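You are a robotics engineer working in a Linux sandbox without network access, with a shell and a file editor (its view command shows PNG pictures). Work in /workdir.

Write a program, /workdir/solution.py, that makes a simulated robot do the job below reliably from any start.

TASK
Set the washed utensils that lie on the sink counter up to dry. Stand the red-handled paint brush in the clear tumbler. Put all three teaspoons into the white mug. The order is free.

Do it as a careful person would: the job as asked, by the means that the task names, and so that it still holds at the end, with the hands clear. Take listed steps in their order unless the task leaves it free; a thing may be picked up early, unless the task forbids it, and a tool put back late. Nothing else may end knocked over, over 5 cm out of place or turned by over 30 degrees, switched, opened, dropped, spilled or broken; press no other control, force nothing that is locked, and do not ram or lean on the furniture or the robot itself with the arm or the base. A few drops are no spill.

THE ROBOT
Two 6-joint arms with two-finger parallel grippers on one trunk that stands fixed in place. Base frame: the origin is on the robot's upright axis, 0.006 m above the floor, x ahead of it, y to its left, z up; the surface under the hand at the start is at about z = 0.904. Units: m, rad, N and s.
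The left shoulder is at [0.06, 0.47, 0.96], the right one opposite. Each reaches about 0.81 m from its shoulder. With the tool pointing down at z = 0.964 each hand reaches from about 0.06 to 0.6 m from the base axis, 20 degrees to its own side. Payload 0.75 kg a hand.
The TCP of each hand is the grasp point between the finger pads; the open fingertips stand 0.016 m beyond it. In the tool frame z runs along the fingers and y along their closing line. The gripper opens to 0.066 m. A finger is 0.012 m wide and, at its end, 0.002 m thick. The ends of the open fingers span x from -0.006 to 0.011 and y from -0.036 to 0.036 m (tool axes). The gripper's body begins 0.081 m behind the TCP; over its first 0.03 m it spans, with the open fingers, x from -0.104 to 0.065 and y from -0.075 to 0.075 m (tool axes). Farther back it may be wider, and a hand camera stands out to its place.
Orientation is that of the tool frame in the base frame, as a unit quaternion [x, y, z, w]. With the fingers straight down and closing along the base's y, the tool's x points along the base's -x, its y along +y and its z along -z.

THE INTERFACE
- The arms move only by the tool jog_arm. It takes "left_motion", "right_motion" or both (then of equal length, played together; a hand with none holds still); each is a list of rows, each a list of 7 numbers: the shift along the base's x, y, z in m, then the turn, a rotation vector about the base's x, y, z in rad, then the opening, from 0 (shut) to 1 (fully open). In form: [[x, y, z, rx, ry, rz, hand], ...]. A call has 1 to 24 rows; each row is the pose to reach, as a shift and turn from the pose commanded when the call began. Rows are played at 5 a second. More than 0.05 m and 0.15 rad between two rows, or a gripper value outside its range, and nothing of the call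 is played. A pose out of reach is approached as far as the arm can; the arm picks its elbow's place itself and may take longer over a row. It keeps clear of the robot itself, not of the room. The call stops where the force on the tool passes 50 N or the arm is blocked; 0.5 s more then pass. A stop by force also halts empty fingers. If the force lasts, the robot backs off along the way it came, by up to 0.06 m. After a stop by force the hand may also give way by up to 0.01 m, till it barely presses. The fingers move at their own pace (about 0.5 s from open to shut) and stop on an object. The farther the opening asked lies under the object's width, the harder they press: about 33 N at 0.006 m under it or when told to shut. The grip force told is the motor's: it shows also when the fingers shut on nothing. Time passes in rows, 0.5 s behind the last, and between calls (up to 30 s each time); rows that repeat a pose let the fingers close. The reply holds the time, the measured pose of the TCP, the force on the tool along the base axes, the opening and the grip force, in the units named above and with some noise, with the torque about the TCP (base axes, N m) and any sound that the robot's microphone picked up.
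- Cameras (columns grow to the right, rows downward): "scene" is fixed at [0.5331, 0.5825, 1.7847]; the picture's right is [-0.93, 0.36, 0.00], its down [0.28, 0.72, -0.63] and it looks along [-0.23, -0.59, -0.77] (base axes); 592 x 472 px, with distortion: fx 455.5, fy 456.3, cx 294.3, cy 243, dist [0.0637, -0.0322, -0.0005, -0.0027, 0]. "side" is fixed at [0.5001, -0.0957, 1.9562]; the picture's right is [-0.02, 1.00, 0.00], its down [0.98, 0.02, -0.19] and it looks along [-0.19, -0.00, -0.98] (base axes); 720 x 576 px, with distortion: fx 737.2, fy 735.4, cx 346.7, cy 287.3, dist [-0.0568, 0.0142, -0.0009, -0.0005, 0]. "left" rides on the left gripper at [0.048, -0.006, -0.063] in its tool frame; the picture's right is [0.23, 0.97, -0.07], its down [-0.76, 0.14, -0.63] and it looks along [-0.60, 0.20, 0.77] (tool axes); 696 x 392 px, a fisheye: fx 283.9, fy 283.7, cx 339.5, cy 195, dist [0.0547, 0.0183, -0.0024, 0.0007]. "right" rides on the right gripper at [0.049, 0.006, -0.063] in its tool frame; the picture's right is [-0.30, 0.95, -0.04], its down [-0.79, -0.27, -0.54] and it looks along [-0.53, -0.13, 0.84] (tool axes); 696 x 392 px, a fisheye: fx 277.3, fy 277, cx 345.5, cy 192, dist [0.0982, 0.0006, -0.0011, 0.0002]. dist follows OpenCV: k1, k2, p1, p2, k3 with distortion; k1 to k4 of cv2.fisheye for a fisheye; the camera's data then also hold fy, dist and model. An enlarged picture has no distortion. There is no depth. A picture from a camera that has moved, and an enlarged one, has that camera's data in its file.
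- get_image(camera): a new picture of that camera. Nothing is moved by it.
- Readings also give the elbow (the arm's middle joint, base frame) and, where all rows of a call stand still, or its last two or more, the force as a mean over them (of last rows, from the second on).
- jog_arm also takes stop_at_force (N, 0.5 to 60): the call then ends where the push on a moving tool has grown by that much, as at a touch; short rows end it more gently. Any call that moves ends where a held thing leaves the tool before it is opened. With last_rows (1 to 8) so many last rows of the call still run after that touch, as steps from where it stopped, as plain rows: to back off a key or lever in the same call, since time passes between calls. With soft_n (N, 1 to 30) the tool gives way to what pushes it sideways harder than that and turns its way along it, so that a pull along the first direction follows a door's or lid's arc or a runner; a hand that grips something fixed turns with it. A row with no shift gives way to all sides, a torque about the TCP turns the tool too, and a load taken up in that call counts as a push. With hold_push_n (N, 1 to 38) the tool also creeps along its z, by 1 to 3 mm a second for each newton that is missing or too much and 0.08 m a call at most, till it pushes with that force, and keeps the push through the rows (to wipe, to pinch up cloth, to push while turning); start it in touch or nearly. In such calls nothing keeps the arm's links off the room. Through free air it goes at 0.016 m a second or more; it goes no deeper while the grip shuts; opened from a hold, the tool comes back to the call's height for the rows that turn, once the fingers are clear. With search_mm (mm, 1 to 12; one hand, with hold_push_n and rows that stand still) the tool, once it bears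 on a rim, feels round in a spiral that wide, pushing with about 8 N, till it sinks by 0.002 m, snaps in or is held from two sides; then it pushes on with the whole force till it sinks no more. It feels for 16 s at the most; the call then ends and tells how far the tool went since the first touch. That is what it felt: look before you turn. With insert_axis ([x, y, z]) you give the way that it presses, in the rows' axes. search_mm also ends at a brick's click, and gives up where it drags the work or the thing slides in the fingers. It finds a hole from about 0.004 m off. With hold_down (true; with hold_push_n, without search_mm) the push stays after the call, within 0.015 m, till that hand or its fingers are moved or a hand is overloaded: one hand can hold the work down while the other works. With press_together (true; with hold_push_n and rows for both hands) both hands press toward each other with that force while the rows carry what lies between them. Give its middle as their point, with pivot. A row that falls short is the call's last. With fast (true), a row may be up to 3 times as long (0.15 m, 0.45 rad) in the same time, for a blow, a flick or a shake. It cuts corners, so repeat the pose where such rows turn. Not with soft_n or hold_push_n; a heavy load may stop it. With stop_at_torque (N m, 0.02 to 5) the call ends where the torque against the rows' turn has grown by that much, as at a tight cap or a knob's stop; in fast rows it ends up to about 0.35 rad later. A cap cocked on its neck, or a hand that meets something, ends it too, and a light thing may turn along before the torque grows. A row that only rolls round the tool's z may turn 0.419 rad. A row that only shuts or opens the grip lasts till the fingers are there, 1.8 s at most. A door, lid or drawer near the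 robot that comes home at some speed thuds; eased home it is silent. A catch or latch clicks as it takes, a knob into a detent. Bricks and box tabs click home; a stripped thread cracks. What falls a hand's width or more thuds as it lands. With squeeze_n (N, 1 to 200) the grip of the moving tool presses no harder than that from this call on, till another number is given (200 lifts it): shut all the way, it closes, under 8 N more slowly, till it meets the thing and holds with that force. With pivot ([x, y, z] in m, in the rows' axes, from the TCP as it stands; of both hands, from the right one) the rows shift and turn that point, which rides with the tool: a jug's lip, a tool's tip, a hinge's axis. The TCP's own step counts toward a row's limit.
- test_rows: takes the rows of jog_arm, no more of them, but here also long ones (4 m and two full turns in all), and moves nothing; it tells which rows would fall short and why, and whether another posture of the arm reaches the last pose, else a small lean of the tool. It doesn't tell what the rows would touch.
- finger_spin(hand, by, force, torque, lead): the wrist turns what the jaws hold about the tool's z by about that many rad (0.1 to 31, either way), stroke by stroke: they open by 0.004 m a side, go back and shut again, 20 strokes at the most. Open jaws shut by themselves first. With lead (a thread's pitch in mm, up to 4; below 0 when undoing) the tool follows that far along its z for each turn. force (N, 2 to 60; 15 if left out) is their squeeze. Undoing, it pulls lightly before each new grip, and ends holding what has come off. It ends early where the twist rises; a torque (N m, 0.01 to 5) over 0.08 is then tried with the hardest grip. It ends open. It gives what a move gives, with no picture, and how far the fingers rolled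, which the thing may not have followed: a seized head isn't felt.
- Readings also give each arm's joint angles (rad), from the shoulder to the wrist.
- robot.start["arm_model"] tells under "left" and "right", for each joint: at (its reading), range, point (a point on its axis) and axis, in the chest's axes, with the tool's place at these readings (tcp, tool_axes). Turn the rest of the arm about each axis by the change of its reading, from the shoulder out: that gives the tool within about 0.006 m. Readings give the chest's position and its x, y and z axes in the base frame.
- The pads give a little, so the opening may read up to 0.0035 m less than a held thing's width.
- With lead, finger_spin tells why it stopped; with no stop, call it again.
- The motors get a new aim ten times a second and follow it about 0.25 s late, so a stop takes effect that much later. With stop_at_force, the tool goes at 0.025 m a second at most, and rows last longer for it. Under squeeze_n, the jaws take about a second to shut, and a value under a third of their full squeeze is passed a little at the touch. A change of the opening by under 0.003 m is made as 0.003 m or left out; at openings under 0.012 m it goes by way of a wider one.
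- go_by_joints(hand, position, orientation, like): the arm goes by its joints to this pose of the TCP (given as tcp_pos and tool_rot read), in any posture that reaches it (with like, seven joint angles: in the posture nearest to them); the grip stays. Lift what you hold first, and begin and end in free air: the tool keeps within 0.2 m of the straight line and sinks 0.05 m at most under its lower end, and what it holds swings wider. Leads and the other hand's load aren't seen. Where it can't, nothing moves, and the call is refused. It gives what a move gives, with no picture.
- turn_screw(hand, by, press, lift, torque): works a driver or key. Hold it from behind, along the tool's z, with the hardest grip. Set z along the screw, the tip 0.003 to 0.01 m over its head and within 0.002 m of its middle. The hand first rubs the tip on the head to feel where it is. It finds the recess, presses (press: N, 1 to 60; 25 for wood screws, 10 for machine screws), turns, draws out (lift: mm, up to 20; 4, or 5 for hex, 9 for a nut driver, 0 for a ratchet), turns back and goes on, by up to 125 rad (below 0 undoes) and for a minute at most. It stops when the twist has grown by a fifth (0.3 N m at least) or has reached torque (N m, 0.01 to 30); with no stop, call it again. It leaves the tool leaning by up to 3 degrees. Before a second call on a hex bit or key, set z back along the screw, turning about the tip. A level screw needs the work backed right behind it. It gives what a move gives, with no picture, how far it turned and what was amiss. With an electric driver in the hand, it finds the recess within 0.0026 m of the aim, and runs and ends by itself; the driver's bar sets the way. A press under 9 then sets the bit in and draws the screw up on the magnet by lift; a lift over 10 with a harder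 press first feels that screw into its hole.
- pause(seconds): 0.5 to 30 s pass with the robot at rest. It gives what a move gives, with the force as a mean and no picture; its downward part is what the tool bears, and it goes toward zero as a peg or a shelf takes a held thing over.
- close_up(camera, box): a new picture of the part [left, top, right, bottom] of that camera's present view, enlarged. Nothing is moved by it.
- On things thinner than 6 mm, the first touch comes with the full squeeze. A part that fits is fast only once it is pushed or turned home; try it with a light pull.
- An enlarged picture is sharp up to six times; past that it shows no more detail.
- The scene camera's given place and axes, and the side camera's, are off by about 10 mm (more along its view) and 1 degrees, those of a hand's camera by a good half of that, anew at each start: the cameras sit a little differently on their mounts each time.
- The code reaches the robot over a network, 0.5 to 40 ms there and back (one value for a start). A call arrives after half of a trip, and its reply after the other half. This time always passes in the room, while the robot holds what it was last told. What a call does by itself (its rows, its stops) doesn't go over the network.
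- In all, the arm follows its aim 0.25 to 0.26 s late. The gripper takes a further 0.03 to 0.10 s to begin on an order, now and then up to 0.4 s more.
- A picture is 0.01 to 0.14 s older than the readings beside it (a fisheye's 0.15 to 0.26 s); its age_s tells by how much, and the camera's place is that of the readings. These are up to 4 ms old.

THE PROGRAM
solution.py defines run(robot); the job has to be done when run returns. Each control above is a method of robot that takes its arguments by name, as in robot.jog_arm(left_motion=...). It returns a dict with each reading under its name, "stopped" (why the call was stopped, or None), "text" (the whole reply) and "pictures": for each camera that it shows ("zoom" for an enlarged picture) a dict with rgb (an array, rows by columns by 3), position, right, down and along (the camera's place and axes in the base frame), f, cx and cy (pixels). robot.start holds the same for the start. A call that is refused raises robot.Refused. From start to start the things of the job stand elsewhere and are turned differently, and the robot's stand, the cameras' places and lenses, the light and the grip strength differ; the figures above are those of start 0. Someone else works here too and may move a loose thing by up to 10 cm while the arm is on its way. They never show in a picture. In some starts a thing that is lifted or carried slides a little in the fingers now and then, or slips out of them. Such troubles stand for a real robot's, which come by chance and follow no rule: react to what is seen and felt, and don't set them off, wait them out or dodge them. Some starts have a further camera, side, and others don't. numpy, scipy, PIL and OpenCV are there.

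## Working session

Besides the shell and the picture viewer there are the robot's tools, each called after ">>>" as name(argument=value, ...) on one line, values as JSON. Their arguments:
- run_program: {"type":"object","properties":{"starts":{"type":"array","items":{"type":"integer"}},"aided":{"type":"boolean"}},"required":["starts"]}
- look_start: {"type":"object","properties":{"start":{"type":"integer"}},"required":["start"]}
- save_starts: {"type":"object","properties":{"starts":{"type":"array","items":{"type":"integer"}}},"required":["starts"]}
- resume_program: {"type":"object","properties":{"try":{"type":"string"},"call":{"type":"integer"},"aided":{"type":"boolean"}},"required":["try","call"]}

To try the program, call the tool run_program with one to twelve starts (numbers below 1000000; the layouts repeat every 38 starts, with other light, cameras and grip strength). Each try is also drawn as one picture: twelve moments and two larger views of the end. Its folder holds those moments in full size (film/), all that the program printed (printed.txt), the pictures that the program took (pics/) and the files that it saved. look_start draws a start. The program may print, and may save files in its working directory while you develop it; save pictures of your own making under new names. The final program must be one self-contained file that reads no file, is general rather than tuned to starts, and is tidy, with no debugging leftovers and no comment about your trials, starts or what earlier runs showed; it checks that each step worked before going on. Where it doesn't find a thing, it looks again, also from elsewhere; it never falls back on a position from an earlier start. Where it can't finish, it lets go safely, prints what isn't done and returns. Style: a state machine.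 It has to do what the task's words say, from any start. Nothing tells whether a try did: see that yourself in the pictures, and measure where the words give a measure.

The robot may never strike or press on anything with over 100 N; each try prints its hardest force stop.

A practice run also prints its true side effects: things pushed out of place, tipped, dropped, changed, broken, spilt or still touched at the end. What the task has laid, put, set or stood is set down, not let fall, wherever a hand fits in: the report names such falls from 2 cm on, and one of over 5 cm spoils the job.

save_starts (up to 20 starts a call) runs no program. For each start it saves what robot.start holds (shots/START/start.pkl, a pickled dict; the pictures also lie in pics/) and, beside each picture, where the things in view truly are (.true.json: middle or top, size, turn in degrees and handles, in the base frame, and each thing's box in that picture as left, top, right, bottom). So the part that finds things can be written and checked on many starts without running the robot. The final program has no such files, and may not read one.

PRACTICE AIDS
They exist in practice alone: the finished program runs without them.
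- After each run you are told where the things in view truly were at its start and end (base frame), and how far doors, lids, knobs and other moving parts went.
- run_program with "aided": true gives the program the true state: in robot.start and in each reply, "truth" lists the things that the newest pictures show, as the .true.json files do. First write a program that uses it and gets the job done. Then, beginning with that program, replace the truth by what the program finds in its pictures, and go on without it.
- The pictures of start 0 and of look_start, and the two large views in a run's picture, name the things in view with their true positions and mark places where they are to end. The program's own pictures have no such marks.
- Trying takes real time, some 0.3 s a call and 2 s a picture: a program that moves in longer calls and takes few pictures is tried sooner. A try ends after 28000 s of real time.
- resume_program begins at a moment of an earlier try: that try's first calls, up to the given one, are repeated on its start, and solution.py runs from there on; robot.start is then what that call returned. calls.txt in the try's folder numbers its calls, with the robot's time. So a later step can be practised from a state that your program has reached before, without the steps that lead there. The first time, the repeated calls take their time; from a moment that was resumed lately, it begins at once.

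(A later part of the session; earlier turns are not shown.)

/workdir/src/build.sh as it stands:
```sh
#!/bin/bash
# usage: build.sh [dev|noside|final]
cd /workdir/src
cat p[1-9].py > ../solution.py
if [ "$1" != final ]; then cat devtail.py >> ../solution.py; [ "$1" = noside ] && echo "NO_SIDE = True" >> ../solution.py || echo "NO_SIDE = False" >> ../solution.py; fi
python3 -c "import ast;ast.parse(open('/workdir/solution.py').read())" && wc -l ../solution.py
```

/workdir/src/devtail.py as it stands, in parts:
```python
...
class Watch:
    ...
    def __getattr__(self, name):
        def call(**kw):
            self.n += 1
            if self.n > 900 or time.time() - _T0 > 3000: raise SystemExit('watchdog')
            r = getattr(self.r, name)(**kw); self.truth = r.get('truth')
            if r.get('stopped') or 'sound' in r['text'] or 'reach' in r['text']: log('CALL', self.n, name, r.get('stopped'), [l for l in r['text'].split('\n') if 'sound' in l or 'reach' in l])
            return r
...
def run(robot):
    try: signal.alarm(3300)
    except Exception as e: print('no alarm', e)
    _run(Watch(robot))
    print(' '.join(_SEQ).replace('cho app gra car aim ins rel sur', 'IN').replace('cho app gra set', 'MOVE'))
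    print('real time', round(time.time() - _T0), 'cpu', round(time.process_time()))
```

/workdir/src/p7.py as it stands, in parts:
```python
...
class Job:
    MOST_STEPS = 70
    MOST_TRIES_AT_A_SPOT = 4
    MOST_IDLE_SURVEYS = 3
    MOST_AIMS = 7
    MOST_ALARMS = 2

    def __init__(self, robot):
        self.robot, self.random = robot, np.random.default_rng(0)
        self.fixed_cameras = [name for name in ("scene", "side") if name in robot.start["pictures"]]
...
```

```bash
cd /workdir && cat src/p3.py src/p4.py
```

```text
# ---------------------------------------------------------------- the things

@dataclass(frozen=True)
class Grip:
    at: float           # place along the utensil
    top: float          # how high the utensil is there
    cost: float         # how ill it suits putting the utensil into its vessel


@dataclass(frozen=True)
class Goal:
    utensil: str
    count: int
    vessel: str
    floor: float        # height of the vessel's inner bottom
    lower_end: int      # the end that goes in: 1 for the head, -1 for the handle
    stances: tuple      # lean, distance of the lower end from the axis against that lean, and cost


SPOONS_IN_MUG = Goal("teaspoon", 3, "mug", 0.007, 1, (
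    (0.45, 0.02, 0.0), (0.3, 0.02, 0.3), (0.15, 0.02, 0.9), (0.03, 0.02, 2.5), (-0.25, -0.005, 6.0)))
BRUSH_IN_TUMBLER = Goal("paint brush", 1, "tumbler", 0.014, -1, (
    (0.48, 0.017, 0.0), (0.35, 0.014, 0.6), (0.2, 0.008, 1.8)))
GOALS = (SPOONS_IN_MUG, BRUSH_IN_TUMBLER)


class Shape:
    """A kind of utensil as it lies, with x from its handle to its head. The profile is given in mm."""

    def __init__(self, goal, along, half_width, height, neck, supports, size_spread, grips):
        self.goal, self.size_spread, self.grips = goal, size_spread, grips
        self.profile = MM * np.array([along, half_width, height], float)
        side = self.profile.T
        ring = np.vstack([side, side[::-1] * [1, -1, 1], side[:1]])
        run = np.r_[0, np.cumsum(length(np.diff(ring, axis=0)))]
        self.points = np.stack([np.interp(np.linspace(0, run[-1], 81), run, column) for column in ring.T], -1)
        self.handle, self.head = self.points[self.points[:, 0] < neck * MM], self.points[self.points[:, 0] > neck * MM]
        self.supports = MM * vector(supports, 0, 0)
        self.tip = vector(goal.lower_end * side[-1, 0], 0, min(self.section(goal.lower_end)[1], 0.008))

    def section(self, at):
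        """Width and height at a place along the utensil."""
        return 2 * np.interp(at, *self.profile[:2]), np.interp(at, *self.profile[::2])


SPOON = Shape(
    SPOONS_IN_MUG,
    along=[-70, -66, -56, -44, -30, -15, 0, 10, 18, 23, 26, 29, 33, 39, 46, 54, 61, 66, 70],
    half_width=[1.2, 4.3, 4.1, 3.9, 3.6, 2.7, 1.9, 1.7, 1.6, 2.9, 4.5, 8, 11.5, 13.8, 14.2, 13.2, 10.5, 7.5, 1.5],
    height=[1.5, 2, 2.5, 3, 4.7, 8, 11.5, 13, 13.5, 12, 10, 9.5, 9, 9, 9, 9.5, 9.7, 9.5, 9.5],
    neck=22, supports=[-68, 42, 50], size_spread=0.0,
    grips=[Grip(-0.03, 0.005, 0.5), Grip(-0.022, 0.0065, 0.0), Grip(-0.012, 0.0087, 0.0), Grip(-0.005, 0.0103, 3.0)])

BRUSH = Shape(
    BRUSH_IN_TUMBLER,
    along=[-103, -100, -92, -75, -55, -28, -15, 0, 13, 48, 100, 103],
    half_width=[2, 7, 12, 14, 12.5, 9.5, 11.5, 19, 23, 23.5, 24, 22],
    height=[12, 12, 12, 12, 12, 12, 12, 12, 13, 14, 12, 11],
    neck=13, supports=[-95, 45, 100], size_spread=0.08,
    grips=[Grip(0.028, 0.015, 0.0), Grip(-0.028, 0.0145, 2.5)])


@dataclass(eq=False)
class Utensil:
    """A utensil; the pose of one that is held is given in the tool frame."""
    shape: Shape
    pose: np.ndarray
    size: float = 1.0

    @property
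    def goal(self):
        return self.shape.goal

    @property
    def points(self):
        return self.outlines(self.pose)

    @property
    def tip(self):
        """The end that goes into the vessel."""
        return place(self.pose, self.shape.tip[None] * self.size)[0]

    def outlines(self, poses):
        return place(poses, self.shape.points * self.size)


@dataclass(eq=False)
class Vessel:
    """An upright round thing, given by the middle line of its rim: x, y, height and radius."""
    name: str
    rim: np.ndarray
    seen_by: set        # the cameras from which the room doesn't hide it

    @property
    def centre(self):
        return vector(*self.rim[:2], 0.0)

    @property
    def height(self):
        return self.rim[2]

    @property
    def radius(self):
        return self.rim[3]


CIRCLE = compass(np.linspace(0, 2 * np.pi, 49))
YAWS = np.radians(np.arange(0, 360, 6))


def rim_lines(trials):
    """Circles from rows of x, y, height and radius."""
    return trials[..., None, :3] + trials[..., None, 3:] * CIRCLE


# ---------------------------------------------------------------- finding things

def sample(image, pixels):
    return cv2.remap(image, pixels, None, cv2.INTER_LINEAR)


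def outline_score(views, lines):
    """How well each polyline follows edges in the views: about 0 by chance, 1 at the best."""
    total, seen = 0.0, 0.0
    for view in views:
        pixels = view.project(lines)
        middle, (dx, dy) = (pixels[:, 1:] + pixels[:, :-1]) / 2, np.moveaxis(np.diff(pixels, axis=1), -1, 0)
        edges = sample(view.edges, middle)
        along = (edges[..., 0] * (dx * dx - dy * dy) + edges[..., 1] * 2 * dx * dy) / (dx * dx + dy * dy + 1e-6)
        total, seen = total + along.mean(1), seen + sample(view.clear, middle).mean(1)
    return total / np.maximum(seen, 0.4 * len(views))


def fit_outline(views, lines, start, spread, draws=100):
    """Searches around the start for the values whose outline fits best; gives them and their score."""
    random, best = np.random.default_rng(0), np.asarray(start, float)
    for shrink in 0.55 ** np.arange(5):
        trials = np.vstack([best, best + shrink * random.uniform(-1, 1, (draws * len(best), len(best))) * spread])
        scores = outline_score(views, lines(trials))
        best = trials[scores.argmax()]
    return best, scores.max()


def fit_lying(views, utensil, reach):
    def poses(trials):
        return utensil.pose @ frame(vector(trials[..., 0], trials[..., 1], 0), turn("z", trials[..., 2]))

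    def lines(trials):
        return place(poses(trials), utensil.shape.points * trials[:, 3, None, None])

    best, score = fit_outline(views, lines, [0, 0, 0, utensil.size], [reach, reach, 0.08, utensil.shape.size_spread])
    return Utensil(utensil.shape, poses(best), best[3]), score


def aligned(view, line):
    """The view, shifted by the few millimetres that make the line fit it best."""
    shift, _ = fit_outline([view], lambda trials: line + trials[:, None] @ view.pose[:3, :2].T, [0, 0], 0.004)
    twin = copy(view)
    twin.pose = view.pose @ frame([*-shift, 0])
    return twin


def fit_held(views, tool, held, may_have_rolled):
    """The utensil as it now sits in the fingers, and its score in the hand camera's view, which comes first."""
    at = np.linalg.inv(held.pose)[0] @ [0.003, 0, 0.01, 1] + np.array([-0.006, 0.006])
    ends = place(held.pose, vector(at, 0, held.shape.section(at)[1]))
    pads = frame(ends.mean(0), turn("y", np.arctan2(ends[0, 2] - ends[1, 2], ends[1, 0] - ends[0, 0])))

    def poses(trials):
        axes = turn("y", trials[..., 4]) @ turn("z", trials[..., 5]) @ turn("x", trials[..., 3])
        return pads @ frame(trials[..., :3], axes) @ np.linalg.inv(pads) @ held.pose

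    def lines(trials):
        return held.outlines(tool @ poses(trials))

    def refined(guess, bonus):
        near, _ = fit_outline(soft, lines, guess, [0.003, 0.001, 0.002, 0.15, 0.06, 0.03], 40)
        sharp = views[:1] + [aligned(view, lines(near)) for view in views[1:]]
        best, score = fit_outline(sharp, lines, near, [0.002, 0.001, 0.001, 0.1, 0.04, 0.02], 60)
        return score + bonus, replace(held, pose=poses(best)), outline_score(views[:1], lines(best)[None])[0]

    soft = [view.softened() for view in views]
    fits = [refined(np.zeros(6), 0.04)]
    for roll in (0, 1.5, -1.5) if may_have_rolled else (0,):
        rough, _ = fit_outline(soft, lines, [0, 0, 0, roll, 0, 0], [0.018, 0.001, 0.002, 0.3, 0.5, 0.08], 200)
        fits.append(refined(rough, 0.0))
    return max(fits, key=lambda fit: fit[0])[1:]


def leaning(utensil, tips, way, lean, spin):
    """Poses of the utensil standing on these tips: leaning that way, and spun about its own length."""
    upright = turn("z", np.pi) @ turn("y", np.pi / 2) @ turn("z", np.pi * (utensil.goal.lower_end < 0))
    axes = turn("z", way) @ turn("y", lean) @ turn("z", spin) @ upright
    return frame(tips, axes) @ frame(-utensil.shape.tip * utensil.size)


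def over_the_wall(view, vessel):
    """The view without what the vessel's near wall hides, unless that is of glass."""
    twin, rim = copy(view), rim_lines(vessel.rim)
    if vessel.name != "tumbler":
        twin.hide(np.vstack([rim, rim * [1, 1, 0]]), rim if view.pose[2, 3] > vessel.height else None)
    return twin


def find_standing(views, vessel, utensil):
    """The utensils like this one that stand on the vessel's bottom and lean on its rim."""
    def poses(trials):
        tips = vessel.centre + trials[..., :3]
        along = unit(vessel.rim[:3] + vector(trials[..., 3], trials[..., 4], 0) - tips)
        return leaning(utensil, tips, bearing(along), np.arccos(along[..., 2]), trials[..., 5])

    def lines(trials):
        return utensil.outlines(poses(trials))

    views = [over_the_wall(view, vessel) for view in views]
    way, aside, out, rise, inset, spin = np.random.default_rng(0).uniform(
        [0, -1, 0.01, 0, 0, -1], [2 * np.pi, 1, 0.03, 0.01, 0.014, 1], (12000, 6)).T
    trials = np.c_[(utensil.goal.floor + rise)[:, None] * UP - out[:, None] * compass(way + aside**3),
                   (vessel.radius - inset)[:, None] * compass(way)[:, :2], np.pi * spin**3]
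    rough_lines, found = lines(trials)[:, ::2], []
    for _ in range(utensil.goal.count):
        likeliest = np.argsort(outline_score([view.softened() for view in views], rough_lines))[-8:]
        best, score = max((fit_outline(views, lines, guess, [0.005, 0.005, 0.004, 0.003, 0.003, 0.4], 60)
                           for guess in trials[likeliest]), key=lambda fit: fit[1])
        if score < 0.32:
            break
        found.append(replace(utensil, pose=poses(best)))
        for view in views:
            unexplained = cv2.polylines(np.ones_like(view.clear), [np.round(view.project(lines(best))).astype(np.int32)],
                                        True, 0, 5)
            view.edges = view.edges * unexplained[..., None]
    return found


def peaks(image, apart, least, most):
    """Row and column of the highest local maxima."""
    found = np.argwhere((image == ndimage.maximum_filter(image, apart)) & (image > least))
    return found[np.argsort(-image[tuple(found.T)])][:most]


class EdgeMap:
    """The edges that the views have in common, layer by layer above the counter."""

    def __init__(self, views, grid):
        self.views, self.grid, self.layers = views, grid, {}

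    def layer(self, height):
        if height not in self.layers:
            seen = [view.covers(self.grid, height)[..., None] for view in self.views]
            edges = [edge_field(view.flat(view.rgb, self.grid, height)) for view in self.views]
            mean = sum(e * s for e, s in zip(edges, seen)) / (sum(seen) + 1)
            self.layers[height] = mean - blur(mean, 0.02 / self.grid.cell)
        return self.layers[height]

    def scan(self, line, height):
        """The score of a level outline with its origin at each cell."""
        half = int(np.abs(line[:, :2]).max() / self.grid.cell) + 1
        columns, rows = np.round((line[1:, :2] + line[:-1, :2]) / 2 / self.grid.cell).astype(int).T + half
        angles = 2 * bearing(np.diff(line, axis=0))
        score = 0.0
        for channel, weights in enumerate((np.cos(angles), np.sin(angles))):
            kernel = np.zeros((2 * half + 1, 2 * half + 1), np.float32)
            np.add.at(kernel, (rows, columns), weights / len(weights))
            score = score + cv2.filter2D(self.layer(height)[..., channel], -1, kernel)
        return score


def contrast(image, line, cell):
    """At each cell: the image's mean inside an outline, less its mean in a band around it."""
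    band = int(0.012 / cell)
    half = int(np.abs(line[:, :2]).max() / cell) + band + 1
    inside = np.zeros((2 * half + 1, 2 * half + 1), np.float32)
    cv2.fillPoly(inside, [np.round(line[:, :2] / cell + half).astype(np.int32)], 1.0)
    around = cv2.dilate(inside, disc(band)) - cv2.dilate(inside, disc(band // 3))
    return cv2.filter2D(image, -1, inside / inside.sum() - around / around.sum())


def redness(rgb):
    """Near 1 for a pure red, 0 for terracotta and everything paler."""
    red, green, blue = np.moveaxis(rgb.astype(np.float32), -1, 0)
    return np.clip((red - 2.0 * green + 0.5 * np.minimum(blue, green)) / (red + 30) * 2 - 0.2, 0, 1)


def rim_shift(views, vessel):
    """How far the vessel stands from its supposed place; None if the views show that it isn't there."""
    shifts, missed = [], False
    for view in views:
        in_sight = sample(view.clear, view.project(rim_lines(vessel.rim))[None]).mean()
        if view.camera in vessel.seen_by and in_sight > 0.35 and unit(view.pose[:3, 3] - vessel.rim[:3])[2] > 0.3:
            rim, score = fit_outline([view], rim_lines, vessel.rim, [0.004, 0.004, 0, 0.001], 50)
            log('   rim', vessel.name, view.camera, f'{score:.2f} {in_sight:.2f}', ((rim - vessel.rim)[:2] * 1e3).round())
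            if score > 0.5:
                shifts.append((rim - vessel.rim)[:3] * (in_sight > 0.55))
            missed |= in_sight > 0.5
    if shifts:
        return np.median(shifts, 0)
    return None if missed else np.zeros(3)


def red_spots(views):
    """Rough places of what looks like the brush's handle, the likeliest first."""
    grid, votes = Grid([0.45, 0.0], 0.9, 0.005), 0.0
    for view in views:
        red = view.flat(redness(view.rgb), grid) * view.covers(grid)
        score = np.max([contrast(red, BRUSH.handle @ turn("z", yaw).T, grid.cell) for yaw in YAWS[::3]], 0)
        votes = votes + blur(cv2.dilate(score, disc(8)), 6)
    return [grid.points(cell[::-1]) for cell in peaks(votes, 80, 0.03, 3)]


# ---------------------------------------------------------------- free space

class Room:
    """Where the counter is bare, and how high the rest may be, judged by the sight lines that reach bare stone."""

    TALLEST = 0.6
    LEVELS = np.arange(0.07, 0.35, 0.01)

    def __init__(self, views, grid, shoulder, idle_arm, earlier=None):
        self.fine, self.grid = grid.coarser(2), grid.coarser(8)
        self.agreement = self.compare(views, grid)
        bare = np.array([blur(image, 2) > 0.55 for image in self.agreement])
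        labels, _ = ndimage.label(cv2.morphologyEx((bare.sum(0) >= 2).astype(np.uint8), cv2.MORPH_OPEN, disc(4)))
        self.bare = (labels > 0) & (np.bincount(labels.ravel())[labels] * self.fine.cell**2 > 0.01)
        self.heights = self.carve(views, bare & self.bare)
        if earlier:
            self.bare, self.depth = self.bare | earlier.bare, earlier.depth
            self.heights = np.minimum(self.heights, earlier.heights)
        else:
            self.depth, along = self.counter_axes(shoulder)
            self.heights[self.sink_end(views, along) & (self.heights > 0.1)] = 0.1
            self.heights[self.depth < 0.02] = 0.0
        self.heights[cKDTree(idle_arm * [1, 1, 0]).query(self.grid.points())[0] < 0.03] = self.TALLEST
        inner = cv2.erode(cv2.dilate(self.bare[::4, ::4].astype(np.uint8), disc(6)), disc(12))
        self.outside = ndimage.distance_transform_edt(inner == 0) * self.grid.cell
        self.leave_out([])

    @staticmethod
    def compare(views, grid):
        """For each view, how well its speckle agrees with that of the others."""
        patterns = [view.speckle(grid) for view in views]
        total, window = sum(patterns), 4 * MM / grid.cell

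        def local(first, second):
            return blur(first * second, window)[::2, ::2]

        return np.array([local(p, total - p) / np.sqrt((local(p, p) + 0.1) * (local(total - p, total - p) + 0.1))
                         for p in patterns])

    def carve(self, views, bare):
        heights = np.full((self.grid.size, self.grid.size), self.TALLEST)
        for level, (view, mask) in product(self.LEVELS[::-1], list(zip(views, bare.astype(np.float32)))):
            eye = view.pose[:3, 3]
            if eye[2] > level + 0.01:
                ends = eye + (self.grid.points() - eye) * eye[2] / (eye[2] - level)
                heights[sample(mask, self.fine.cells(ends).astype(np.float32)) > 0.5] = level
        return heights * (heights > self.LEVELS[0])

    def counter_axes(self, shoulder):
        """Each cell's distance behind the counter's front edge, and along it from the middle of the grid."""
        cells = self.grid.points() - shoulder
        stone = np.vstack([cells[self.bare[::4, ::4]], cells.mean((0, 1))])
        normals = compass(np.radians(sorted(range(-80, 81), key=abs)))
        depths = stone @ normals.T
        edge = np.percentile(depths, 0.5, axis=0)
        best = np.argmax((depths < edge + 0.02).sum(0) * (edge > 0.05))
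        return cells @ normals[best] - edge[best], (cells - stone[-1]) @ np.cross(UP, normals[best])

    def sink_end(self, views, along):
        """The front of the counter's paler end. The sink there shows no stone, and yet it is low."""
        pale = sum(view.flat(view.rgb.min(2) * view.clear, self.grid) for view in views)
        seen = sum(view.flat(view.clear, self.grid) for view in views)
        ends = [(way * along > 0) & (self.depth < np.minimum(0.24 + 0.5 * way * along, 0.34)) for way in (1, -1)]
        hidden = (self.heights > 0) & (self.depth > 0.05)
        return max(ends, key=lambda end: pale[end & hidden].sum() / (seen[end & hidden].sum() + 100))

    def leave_out(self, vessels):
        """Makes the distance field of everything but the vessels, whose shapes are known more exactly."""
        heights = self.heights.copy()
        for vessel in vessels:
            apart = length(self.grid.points() - vessel.centre) - vessel.radius
            heights[(apart < 0.015) | (apart < 0.06) & (heights < vessel.height + 0.06)] = 0.0
        solid = np.arange(50)[:, None, None] * self.grid.cell < heights - 1e-6
        self.field = (ndimage.distance_transform_edt(~solid) - ndimage.distance_transform_edt(solid)) * self.grid.cell

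    def off_counter(self, points):
        """How far points lie outside the part of the counter where a falling thing would stay."""
        columns, rows = self.grid.cells(points).T
        return ndimage.map_coordinates(self.outside, [rows, columns], order=1, mode="nearest")

    def targets(self):
        """Spots on and beside the bare stone, at which a survey should look."""
        near = cv2.dilate(self.bare[::4, ::4].astype(np.uint8), disc(6)) > 0
        near |= length(self.grid.points()[..., :2] - self.grid.centre) < 0.15
        return self.grid.points()[::3, ::3][(near & (self.depth > 0) & (self.depth < 0.5))[::3, ::3]]

    def distance(self, points):
        columns, rows = np.moveaxis(self.grid.cells(points), -1, 0)
        return ndimage.map_coordinates(self.field, [points[..., 2] / self.grid.cell, rows, columns],
                                       order=1, mode="nearest")


class Space:
    """The arm's clearance from the room, from upright cylinders and from single points."""

    def __init__(self, arm, room, vessels, points=()):
        self.arm, self.room, self.vessels = arm, room, vessels
        self.points = cKDTree(np.vstack([-UP, *points]))

    def distance(self, points, entered=None):
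        least = self.room.distance(points)
        for vessel in self.vessels:
            out = length((points - vessel.centre)[..., :2]) - vessel.radius
            out = (np.abs(out) if vessel is entered else out) - 0.0025
            over = points[..., 2] - vessel.height
            least = np.minimum(least, np.where((out > 0) & (over > 0), np.hypot(out, over), np.maximum(out, over)))
        low = points[..., 2] < self.points.maxes[2] + 0.04
        least[low] = np.minimum(least[low], self.points.query(points[low], distance_upper_bound=0.05)[0] - 0.003)
        return least

    def clearance(self, q, opening, held=None, entered=None):
        """The least gap at each posture. Only the fingers and what they hold may come down to the counter."""
        elbow, wrist, tool = self.arm.links(q)
        hand = place(tool, hand_points(opening))
        forearm = np.linspace(elbow, wrist, 9, axis=-2)
        gaps = [self.distance(hand, entered), hand[..., finger_points(opening)[..., 0].size:, 2],
                self.distance(forearm) - 0.04, forearm[..., 2] - 0.05]
        if held:
            gaps.append(self.distance(place(tool, held.points)))
        return np.concatenate(gaps, -1).min(-1)


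class Scene:
    """What a survey shows: the room, the vessels, and the utensils on the counter and in the vessels."""

    def __init__(self, views, room, known_vessels, spoons_expected):
        self.views, self.room, self.grid = views, room, room.fine
        self.edges = EdgeMap(views, self.grid)
        self.stone = np.clip(np.sort(room.agreement, 0)[-3:].mean(0), 0, 1)
        shade = blur(self.mosaic([np.log(view.rgb + np.float32(20)).mean(2) for view in views], 0.0), 1.5)
        self.odd_shade = np.abs(shade - np.median(shade[room.bare]))
        self.vessels = self.find_vessels()
        self.recognise(known_vessels)
        self.lying = self.find_brush()
        self.lying += self.find_spoons(spoons_expected)
        self.standing = [utensil for shape in (SPOON, BRUSH) if self.vessel(shape.goal.vessel)
                         for utensil in find_standing(views, self.vessel(shape.goal.vessel), Utensil(shape, np.eye(4)))]
        self.mug_handle = self.find_mug_handle()
        room.leave_out(self.vessels)

    def vessel(self, name):
        return next((vessel for vessel in self.vessels if vessel.name == name), None)

    def read(self, image, points):
        return sample(image, self.grid.cells(points).astype(np.float32)[None])[0]

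    def find_vessels(self):
        sizes = list(product((0.084, 0.089, 0.094, 0.099), (0.031, 0.035, 0.039)))
        scores = np.array([self.edges.scan(radius * CIRCLE, height) for height, radius in sizes])
        found = []
        for row, column in peaks(scores.max(0) * cv2.dilate(self.room.bare.astype(np.uint8), disc(24)), 41, 0.15, 5):
            guess = [*self.grid.points([column, row])[:2], *sizes[scores[:, row, column].argmax()]]
            rim, score = fit_outline(self.views, rim_lines, guess, [0.005, 0.005, 0.006, 0.004])
            if score > 0.5 and 0.027 < rim[3] < 0.043 and 0.078 < rim[2] < 0.108:
                cameras = {view.camera for view in self.views if outline_score([view], rim_lines(rim)[None]) > 0.4}
                found.append(Vessel(self.name_vessel(rim), rim, cameras))
        return found

    def recognise(self, known):
        """Vessels keep their names when they are moved, and their places when they aren't seen."""
        unseen, unnamed = list(known), list(self.vessels)
        for old, new in sorted(product(known, self.vessels), key=lambda pair: length(pair[0].centre - pair[1].centre)):
            if old in unseen and new in unnamed and length(old.centre - new.centre) < 0.14:
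                new.name = old.name
                if length(old.centre - new.centre) < 0.01:
                    new.seen_by |= old.seen_by
                unseen.remove(old)
                unnamed.remove(new)
        self.vessels += [old for old in unseen if not self.vessel(old.name)]

    def name_vessel(self, rim):
        """The stone shows through the tumbler; the taller mug is white all over; a jar only has a white lid."""
        middle, through, wall = rim_lines(rim * [1, 1, 0.9, 0.5]), [], []
        for view, agreement in zip(self.views, self.room.agreement):
            eye = view.pose[:3, 3]
            through.append(self.read(agreement, eye + (middle - eye) * eye[2] / (eye[2] - middle[0, 2])).mean())
            near = rim[:3] + rim[3] * compass(bearing(eye - rim[:3]) + np.linspace(-1, 1, 20))
            pixels = view.project(np.array([near - 0.025 * UP, near, 2 * rim[:3] - near]))
            if sample(view.clear, pixels).mean() > 0.8:
                shades = np.median(sample(view.rgb, pixels)[..., 1], -1)
                wall.append(shades[0] / (shades[1:].max() + 1))
        if np.mean(sorted(through)[-2:]) - 0.32 > 20 * (rim[2] - 0.092) and max(through) > 0.25:
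            return "tumbler"
        return "mug" if wall and np.median(wall) > 0.3 and rim[3] > 0.034 else "jar"

    def find_mug_handle(self):
        """Points on the mug's handle."""
        mug = self.vessel("mug")
        if mug is None:
            return np.zeros((0, 3))
        bow = np.linspace(0.15, np.pi, 14)
        sides = [vector(mug.radius + span * np.sin(bow), y, mug.height - 0.04 + span * np.cos(bow))
                 for span, y in ((0.031, 0), (0.038, 0), (0.035, 0.005), (0.035, -0.005))]
        loops = np.array([place(frame(mug.centre, turn("z", YAWS)), side) for side in sides])
        return np.vstack(loops[:, np.argmax(sum(outline_score(self.views, loop[:, :10]) for loop in loops))])

    def candidates(self, shape, image, part, most):
        """Fitted utensils where the edges follow the outline and the image stands out inside the given part."""
        scores = np.array([self.edges.scan(shape.points @ spin.T, 0.008)
                           * np.maximum(contrast(image, part @ spin.T, self.grid.cell), 0) for spin in turn("z", YAWS)])
        for row, column in peaks(scores.max(0), 15, 0.01, most):
            pose = frame(self.grid.points([column, row]), turn("z", YAWS[scores[:, row, column].argmax()]))
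            yield fit_lying(self.views, Utensil(shape, pose), 0.008)

    def mosaic(self, images, height):
        seen = [view.covers(self.grid, height) for view in self.views]
        total = sum(view.flat(image, self.grid, height) * s for view, image, s in zip(self.views, images, seen))
        return total / np.maximum(sum(seen), 1)

    def find_brush(self):
        found = self.candidates(BRUSH, self.mosaic([redness(view.rgb) for view in self.views], 0.012), BRUSH.handle, 3)
        return [brush for brush, score in found if score > 0.5][:1]

    def plausibility(self, spoon):
        """A true spoon has a clear bowl and plain stone to both sides, unlike the steel edges of the sink."""
        beside = spoon.shape.points[1:] + np.sign(spoon.shape.points[1:]) * [0, 0.012, 0]
        sides = place(spoon.pose, beside).reshape(2, -1, 3)
        stone = min(self.read(self.stone, side).mean() for side in sides)
        shade = max(self.read(self.odd_shade, side).mean() for side in sides)
        bowl = outline_score(self.views, place(spoon.pose, spoon.shape.head)[None])[0]
        faults = [0.6 * (shade - 0.2), outline_score(self.views, sides).max() - 0.22, 0.62 - stone, 2 * (0.26 - bowl)]
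        return bowl + stone / 2 - np.maximum(faults, 0).sum()

    def find_spoons(self, expected):
        """Spoons are narrow gaps in the stone's pattern that have the right outline."""
        filled = cv2.morphologyEx(self.stone, cv2.MORPH_CLOSE, disc(7))
        gaps = (filled - self.stone) * np.clip(4 * filled - 2, 0, 1)
        for brush in self.lying:
            cv2.fillPoly(gaps, [np.round(self.grid.cells(brush.points)).astype(np.int32)], 0.0)
        rated = [(score + self.plausibility(spoon), spoon) for spoon, score in self.candidates(SPOON, gaps, SPOON.points, 12)
                 if score > 0.35]
        spoons = []
        for rating, spoon in sorted(rated, key=lambda pair: -pair[0]):
            apart = [np.median(cKDTree(other.points).query(spoon.points)[0]) for other in self.lying + spoons]
            if min(apart, default=1) > 0.012 and rating > (1.03 if len(spoons) < expected else 1.17):
                spoons.append(spoon)
        log('   spoons', [(round(float(r), 2), round(float(self.room.off_counter(s.pose[None, :3, 3])[0]), 2)) for r, s in rated if s in spoons], max([round(float(r), 2) for r, s in rated if all(length(s.pose[:3, 3] - o.pose[:3, 3]) > 0.04 for o in spoons)], default=0))
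        return spoons[:SPOONS_IN_MUG.count]
```

```bash
cd /workdir && cat src/p5.py src/p6.py; sed -i 's/self.n > 900 or time.time() - _T0 > 3000/self.n > 1100 or time.time() - _T0 > 6000/; s/signal.alarm(3300)/signal.alarm(6600)/' src/devtail.py; sed -i 's/MOST_STEPS = 70/MOST_STEPS = 130/' src/p7.py; src/build.sh dev
```

```text
# ---------------------------------------------------------------- planning

def subdivide(corners, step):
    """A path through the corner postures on which no joint moves by more than the step."""
    run = np.r_[0, np.cumsum(np.abs(np.diff(corners, axis=0)).max(1) + 1e-9)]
    marks = np.linspace(0, run[-1], int(run[-1] / step) + 2)
    return np.stack([np.interp(marks, run, column) for column in np.transpose(corners)], -1)


def straight(arm, start, tool):
    """A path from a posture to a tool pose that takes the TCP along a straight line."""
    tools = arm.tool(np.linspace(start, arm.joints(tool), 16))
    tools[:, :3, 3] = np.linspace(tools[0, :3, 3], tool[:3, 3], len(tools))
    return arm.joints(tools)


def shifted(arm, q, shift):
    """The posture with the hand shifted, as far as the joints allow."""
    return np.clip(arm.joints(frame(shift) @ arm.tool(q)), arm.low, arm.high)


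def plain_ways(arm, start, goal):
    """Corner postures of routes that go up, across and down."""
    inward, rises = -compass((start[0] + goal[0]) / 2), (0, 0.04, 0.08, 0.13, 0.2)
    for first, second, pull in product(rises, rises, (0, 0.07, 0.15)):
        a, b = shifted(arm, start, first * UP), shifted(arm, goal, second * UP)
        near_a, near_b = shifted(arm, a, pull * inward), shifted(arm, b, pull * inward)
        yield [start, a, *straight(arm, near_a, arm.tool(near_b)), b, goal]
        yield [start, a, near_a, near_b, b, goal]


def winding_ways(arm, start, goal):
    """Corner postures of routes that wander off from both ends before they join."""
    for steps in np.random.default_rng(0).uniform([-1, -1, -0.2], 1, (600, 2, 2, 3)):
        out, back = ([shifted(arm, q, shift) for shift in np.cumsum(pair * [[0.05], [0.13]], 0)]
                     for q, pair in zip((start, goal), steps))
        yield [start, *out, *back[::-1], goal]


def find_route(space, start, goal, opening, held):
    """A path with room to spare. What is held stays low and over the counter if it can. None if there is none."""
    arm = space.arm
    load = held.points if held else finger_points(opening)[:, 0]
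    floor = min(place(arm.tool(np.array([start, goal])), load)[..., 2].min() - 0.003, 0.04)
    ends = np.maximum(space.clearance(np.array([start, goal]), opening, held), -0.01)
    best, least_lack = None, 0.018
    for ways in (plain_ways, winding_ways):
        options = []
        for corners in ways(arm, start, goal):
            path = subdivide(corners, 0.04)
            tools = arm.tool(path)
            lowest = place(tools, load)[..., 2].min(1)
            if arm.slack(path).min() > min(arm.slack(start), arm.slack(goal), 0) - 0.02 and lowest.min() > floor:
                run = np.r_[0, np.cumsum(length(np.diff(tools[:, :3, 3], axis=0)) + 0.002)]
                risk = lowest.mean() + 3 * space.room.off_counter(tools[:, :3, 3]).max() if held else 0.0
                options.append((run[-1] + 2 * risk, run, path))
        for _, run, path in sorted(options, key=lambda option: option[0]):
            wanted = np.minimum(0.03, np.minimum(ends[0] + 0.15 * run, ends[1] + 0.15 * (run[-1] - run)))
            if (wanted[::5] - space.clearance(path[::5], opening, held)).max() < least_lack:
                lack = (wanted - space.clearance(path, opening, held)).max()
                if lack < 0.004:
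                    return path
                if lack < least_lack:
                    best, least_lack = path, lack - 0.002
        if least_lack < 0.008:
            break
    return best


def choose_looks(space, view, taken, count, random, opening, held):
    """Postures from which the hand camera sees the least seen targets, with the wrist turned in many ways."""
    arm, targets, n = space.arm, space.room.targets(), 1500
    spots = targets[random.integers(len(targets), size=n)] + random.uniform([-0.08, -0.08, 0.17], [0.08, 0.08, 0.25], (n, 3))
    outward = bearing(spots - arm.shoulder) + random.uniform(-1.2, 1.2, n)
    axes = turn("z", outward) @ turn("y", np.pi - random.uniform(0, 0.7, n)) @ turn("z", random.uniform(-3, 3, n))
    q = arm.joints(frame(spots, axes))
    q = q[arm.slack(q) > 0.05][:400]
    q = np.vstack([taken, q[space.clearance(q, opening, held) > 0.045]])
    cameras = arm.tool(q) @ np.linalg.inv(arm.tool(taken[-1])) @ view.pose
    steep = np.clip((unit(cameras[:, None, :3, 3] - targets)[..., 2] - 0.35) / 0.4, 0, 1)
    sight = steep * sample(view.clear, view.project(place(view.pose @ np.linalg.inv(cameras), targets)))
    chosen = list(range(len(taken)))
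    for _ in range(min(count, len(q) - len(taken))):
        gain = sight @ (0.5 + sight[chosen].sum(0)) ** -2.0
        apart = length(cameras[:, None, :2, 3] - cameras[chosen, :2, 3]).min(1)
        turned = length((q[:, None, 3:] - q[chosen, 3:]) * [1, 1, 0.5]).min(1)
        chosen.append(np.argmax(gain * np.minimum(apart, 0.08) * (0.3 + np.minimum(turned, 0.6))))
    looks = q[chosen[len(taken):]]
    looks = looks[np.argsort(looks[:, 5])]
    return looks if taken[-1][5] < 0 else looks[::-1]


@dataclass(eq=False)
class Grasp:
    tool: np.ndarray    # in the utensil's frame
    width: float
    cost: float

    @property
    def opening(self):
        return min(self.width + 0.02, FULL_OPENING)


def backed_off(tool, distance):
    return tool @ frame([0, 0, -distance])


def withdrawn(tool):
    """Where the hand goes after letting go at a vessel."""
    return frame(0.02 * UP) @ backed_off(tool, 0.06)


def grasp_options(utensil, for_vessel):
    """Grasps across the utensil with the fingertips down on the counter.

    For the vessel the hand should lean toward the end that goes in, with that end in the camera's sight.
    """
    options, lower_end = [], utensil.goal.lower_end
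    for grip, pitch, roll, flip in product(utensil.shape.grips, np.radians(range(-40, 41, 10)),
                                           np.radians(range(-42, 43, 7)), (0, np.pi)):
        at, top, width = utensil.size * np.array([grip.at, grip.top, utensil.shape.section(grip.at)[0]])
        axes = turn("x", roll) @ turn("y", -pitch * lower_end) @ turn("z", flip) @ turn("y", np.pi)
        unseen = axes[0, 0] * lower_end < 0
        if for_vessel and (unseen or pitch < -0.2 or abs(roll) > 0.4):
            continue
        tool = frame([at, 0, max(top - width / 4, top / 2)], axes) @ frame([-0.003, 0, 0])
        tool = backed_off(tool, place(tool, np.vstack(finger_points(width)))[:, 2].min() / axes[2, 2])
        bite = FINGERTIP - place(np.linalg.inv(tool), vector(at, [-width / 2, width / 2], top))[:, 2].max()
        if bite > 0.0005:
            fitness = grip.cost + ((pitch - 0.3) / 0.4) ** 2 if for_vessel else (pitch / 0.6) ** 2 + 0.5 * unseen
            options.append(Grasp(tool, width, fitness + (roll / 0.25) ** 2 + 0.008 / bite))
    return options


def crowding(gap):
    """The cost of having little room."""
    return (np.maximum(0.014 - gap, 0) / 0.005) ** 2


def workable(space, utensil, grasps):
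    """The grasps that the arm can reach without touching anything else."""
    kept = []
    for grasp in grasps:
        q = space.arm.joints(np.array([backed_off(utensil.pose @ grasp.tool, d) for d in (0, HOVER / 2, HOVER)]))
        if space.arm.slack(q).min() > 0:
            gap = space.clearance(q, grasp.opening).min()
            if gap > 0.002:
                kept.append(replace(grasp, cost=grasp.cost + crowding(gap)))
    return kept


def stances(utensil, vessel, rise):
    """Ways into the vessel: the utensil's poses from over the rim down to the bottom, and their costs."""
    options = product(YAWS[::2], np.radians([0, 20, -20, 40, -40, 65, -65, 90, -90]), (0, 0.2, 0.4), utensil.goal.stances)
    way, spin, swing, lean, offset, cost = np.transpose([(*angles, *stance) for *angles, stance in options])[..., None]
    above = np.linspace(1, 0, 5)
    heights = np.linspace(vessel.height + 0.02, utensil.goal.floor + rise, len(above))
    tips = vessel.centre + heights[:, None] * UP - (offset * (1 - 0.5 * above))[..., None] * compass(way)
    return leaning(utensil, tips, way, lean - swing * above, spin), (cost + (spin / 0.7) ** 2 + swing)[:, 0]


def plan_insertion(space, utensil, grasps, vessel, rise):
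    """The best pair of a grasp and a way into the vessel, as (cost, grasp, tool poses); None if there is none."""
    arm, (poses, stance_costs), pairs = space.arm, stances(utensil, vessel, rise), []
    for grasp in grasps:
        ways = np.flatnonzero(arm.slack(arm.joints(poses[:, -1] @ grasp.tool)) > 0)
        q = arm.joints(poses[ways] @ grasp.tool)
        slack = arm.slack(q).min(1)
        costs = grasp.cost + stance_costs[ways] + 0.2 * q[:, -1, 3] ** 2 + 5 * np.maximum(0.15 - slack, 0)
        smooth = np.abs(np.diff(q, axis=1)).max((1, 2)) < 0.3
        pairs += [(costs[i], grasp, q[i]) for i in np.flatnonzero((slack > 0) & smooth)]
    best, least = None, np.inf
    for cost, grasp, q in sorted(pairs, key=lambda pair: pair[0])[:4000]:
        if cost >= least:
            break
        for postures in (q[-1:], q):
            gap = space.clearance(postures, grasp.width + RELEASE_GAP, entered=vessel).min()
            if gap < 0.002 or cost + crowding(gap) >= least:
                break
        else:
            least = cost + crowding(gap)
            best = least, grasp, arm.tool(q)
    return best


def laying_tool(held, width):
    """The tool's pose over the spot where it lays the utensil down, as level as the hand's lean allows."""
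    tool = np.linalg.inv(held.pose)
    axis = np.cross(tool[:3, 2], -UP)
    excess = np.arccos(np.clip(-tool[2, 2], -1, 1)) - 0.6
    if excess > 0:
        tool = nudge([0, 0, 0, *excess * unit(axis)]) @ tool
    underside = place(held.pose, held.shape.supports * held.size)
    return frame(-place(tool, np.vstack([underside, *finger_points(width)]))[:, 2].min() * UP) @ tool


def set_down_options(space, held, width, regrasp, here):
    """Tool poses that lay the held utensil on bare counter; first those from where the regrasp is possible."""
    room, arm, tool = space.room, space.arm, laying_tool(held, width)
    spots = room.fine.points()[::10, ::10][cv2.erode(room.bare.astype(np.uint8), disc(4))[::10, ::10] > 0]
    poses = frame(spots[:, None], turn("z", YAWS[::3])).reshape(-1, 4, 4)
    q = arm.joints(poses[:, None] @ [frame(0.008 * UP) @ tool, backed_off(tool, HOVER)])
    poses, q = poses[arm.slack(q).min(1) > 0.03], q[arm.slack(q).min(1) > 0.03]
    gaps = space.distance(held.outlines(poses)[:, ::4]).min(1)
    costs = (np.abs(length(poses[:, :3, 3] - arm.shoulder) - 0.48) + 3 * room.off_counter(poses[:, :3, 3])
             + 0.05 * length(q[:, 0] - here) + 5 * np.maximum(0.035 - gaps, 0))
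    order = [i for i in np.argsort(costs) if gaps[i] > 0.015]
    for wanted_gap in (0.025, 0.012) if regrasp else ():
        again = arm.joints(poses[:, None] @ [frame(0.01 * UP) @ regrasp.tool, backed_off(regrasp.tool, HOVER)])
        reachable = arm.slack(again).min(1) > 0.12
        for i in [i for i in order if reachable[i]][:800]:
            if space.clearance(again[i], regrasp.opening).min() > wanted_gap:
                if space.clearance(q[i], width + RELEASE_GAP).min() > 0.012:
                    yield poses[i] @ tool
    for i in order[:2000]:
        if space.clearance(q[i], width + RELEASE_GAP).min() > 0.012:
            yield poses[i] @ tool


# ---------------------------------------------------------------- moving and looking

FAST, CARRYING, SLOW, CREEP = 0.2, 0.12, 0.06, 0.025    # speeds of the TCP


class Halted(Exception):
    """A move was stopped before its end."""


class Hand:
    """Drives one arm along joint paths, making up for its sag and friction."""

    FRICTION = np.array([0.002, 0.016, 0.003, 0.004, 0.004, 0.004])
    ROWS_PER_CALL = 24
    ROW_TIME = 0.2
    FIRST_SQUEEZE, HOLDING_SQUEEZE = 7, 20

    def __init__(self, robot, readings, arm, calibration):
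        self.robot, self.readings, self.arm, self.calibration = robot, readings, arm, calibration
        self.command = self.q - calibration.offsets
        self.last_sense, self.last_path = np.zeros(6), self.q[None]
        self.asked_opening, self.squeeze = FULL_OPENING, self.HOLDING_SQUEEZE

    @property
    def q(self):
        return self.arm.joints(self.arm.from_base(tool_pose(self.readings, self.arm.side))) + self.calibration.offsets

    @property
    def tool(self):
        return self.arm.tool(self.q)

    @property
    def opening(self):
        return self.readings[self.arm.side + "_opening"]

    def play(self, commands, openings):
        for first in range(0, len(commands), self.ROWS_PER_CALL):
            part = slice(first, first + self.ROWS_PER_CALL)
            origin, tools, lead = self.arm.tool(self.command), self.arm.tool(commands[part]), self.command - self.q
            turns = Rotation.from_matrix(tools[:, :3, :3] @ origin[:3, :3].T).as_rotvec()
            rows = np.c_[tools[:, :3, 3] - origin[:3, 3], turns, np.clip(openings[part] / FULL_OPENING, 0, 1)]
            self.readings = self.robot.jog_arm(squeeze_n=self.squeeze, **{self.arm.side + "_motion": rows.tolist()})
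            self.command, self.asked_opening = commands[part][-1], openings[part][-1]
            if self.readings["stopped"] or "out of reach" in self.readings["text"]:
                self.command = self.q + lead
                raise Halted(self.readings["stopped"] or "out of reach")

    def follow(self, path, speed):
        self.last_path = path = subdivide([self.q, *path], 0.005)
        senses = [self.last_sense]
        for change in np.diff(path, axis=0):
            senses.append(np.clip(senses[-1] + change / 0.004, -1, 1))
        commands = self.command + path - path[0] + self.FRICTION * (senses - self.last_sense)
        self.last_sense = senses[-1]
        tools = self.arm.tool(commands)
        turns = Rotation.from_matrix(tools[:, :3, :3])
        rows = np.r_[0, np.cumsum(np.max([length(np.diff(tools[:, :3, 3], axis=0)) / (speed * self.ROW_TIME),
                                          (turns[1:] * turns[:-1].inv()).magnitude() / 0.135,
                                          np.abs(np.diff(commands, axis=0)).max(1) / 0.15], 0))]
        eased = np.cumsum([0.5] + [1.0] * int(rows[-1]) + [0.5, 0.0])
        commands = np.stack([np.interp(eased / eased[-1] * rows[-1], rows, column) for column in commands.T], -1)
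        self.play(commands, np.full(len(commands), self.asked_opening))

    def retrace(self):
        """Goes back a little along the path on which it was stopped."""
        here = np.argmin(length(self.last_path - self.q))
        self.follow(self.last_path[here::-1][:30], SLOW)

    def glide(self, tool, speed, tolerance=np.inf):
        """Goes straight toward a tool pose as far as the arm reaches, and corrects what is beyond the tolerance."""
        for _ in range(3):
            path = straight(self.arm, self.q, tool)
            within_reach = np.cumprod(self.arm.slack(path) > min(self.arm.slack(self.q), -0.06) - 0.02).astype(bool)
            self.follow(path[within_reach], speed)
            if length(self.tool[:3, 3] - tool[:3, 3]) < tolerance:
                break

    def tip_height(self, tool):
        return place(tool, np.vstack(finger_points(self.opening)))[:, 2].min()

    def touch_down(self, tool):
        """Brings the hand gently to a pose on the counter."""
        self.glide(backed_off(tool, 0.028), SLOW)
        self.glide(backed_off(tool, 0.012), SLOW, 0.005)
        self.glide(tool, CREEP)

    def rest_fingertips(self):
        for _ in range(3):
            height = self.tip_height(self.tool)
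            if height > 0.0007:
                self.glide(frame(-(height + 0.0005) * UP) @ self.tool, CREEP)

    def set_fingers(self, opening, steps=1):
        openings = np.linspace(self.opening, opening, steps + 1)[1:]
        self.play(np.tile(self.command, (steps + 1, 1)), np.r_[openings, opening])

    def pinch(self, width):
        """Shuts the fingers with their tips on the counter: gently at first, then firmly."""
        self.rest_fingertips()
        self.set_fingers(width + 0.007, 2)
        self.rest_fingertips()
        for squeeze in (self.FIRST_SQUEEZE, self.HOLDING_SQUEEZE):
            self.squeeze = squeeze
            self.set_fingers(0.0)


def hand_picture(robot, side):
    """An enlarged picture of the part of the hand camera's view that lies ahead of the fingers."""
    data = robot.start["pictures"][side]
    box = [data["cx"] - 0.8 * data["f"], 0, data["cx"] + 0.8 * data["f"], data["cy"] + 0.2 * data["f"]]
    return robot.close_up(camera=side, box=[int(v) for v in box])["pictures"]["zoom"]


class Eyes:
    """Takes calibrated views, with the robot's own parts left out."""

    def __init__(self, robot, hand):
        self.robot, self.hand, self.calibration = robot, hand, hand.calibration

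    def from_hand(self):
        view = View(self.hand.arm.side, hand_picture(self.robot, self.hand.arm.side))
        self.calibration.enter(view)
        for finger in zip(finger_points(self.hand.opening - 0.003), finger_points(self.hand.opening + 0.004)):
            view.hide(place(self.hand.tool, np.vstack(finger)))
        return view

    def from_room(self, centre, radius):
        """A view of the centre's surroundings from each fixed camera that has them in sight."""
        views = []
        elbow, wrist, tool = self.hand.arm.links(self.hand.q)
        around = centre + np.vstack([radius * CIRCLE, 0.12 * UP, -0.12 * UP])
        for camera in self.calibration.cameras[1:]:
            whole = View(camera, self.robot.start["pictures"][camera])
            pixels = np.clip(whole.project(around), 0, whole.rgb.shape[1::-1])
            if np.ptp(pixels, axis=0).min() > 30:
                box = [int(v) for v in (*pixels.min(0), *pixels.max(0))]
                view = View(camera, self.robot.close_up(camera=camera, box=box)["pictures"]["zoom"])
                self.calibration.enter(view)
                for part in hand_parts(self.hand.opening):
                    view.hide(place(tool, part))
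                for link in ((self.hand.arm.shoulder, elbow), (elbow, wrist)):
                    view.hide(np.vstack([joint + box_points(*[(-35, 35)] * 3) for joint in link]))
                views.append(view)
        return views

    def from_all(self, centre, radius=0.15):
        return [self.from_hand()] + self.from_room(centre, radius)
1652 ../solution.py
```

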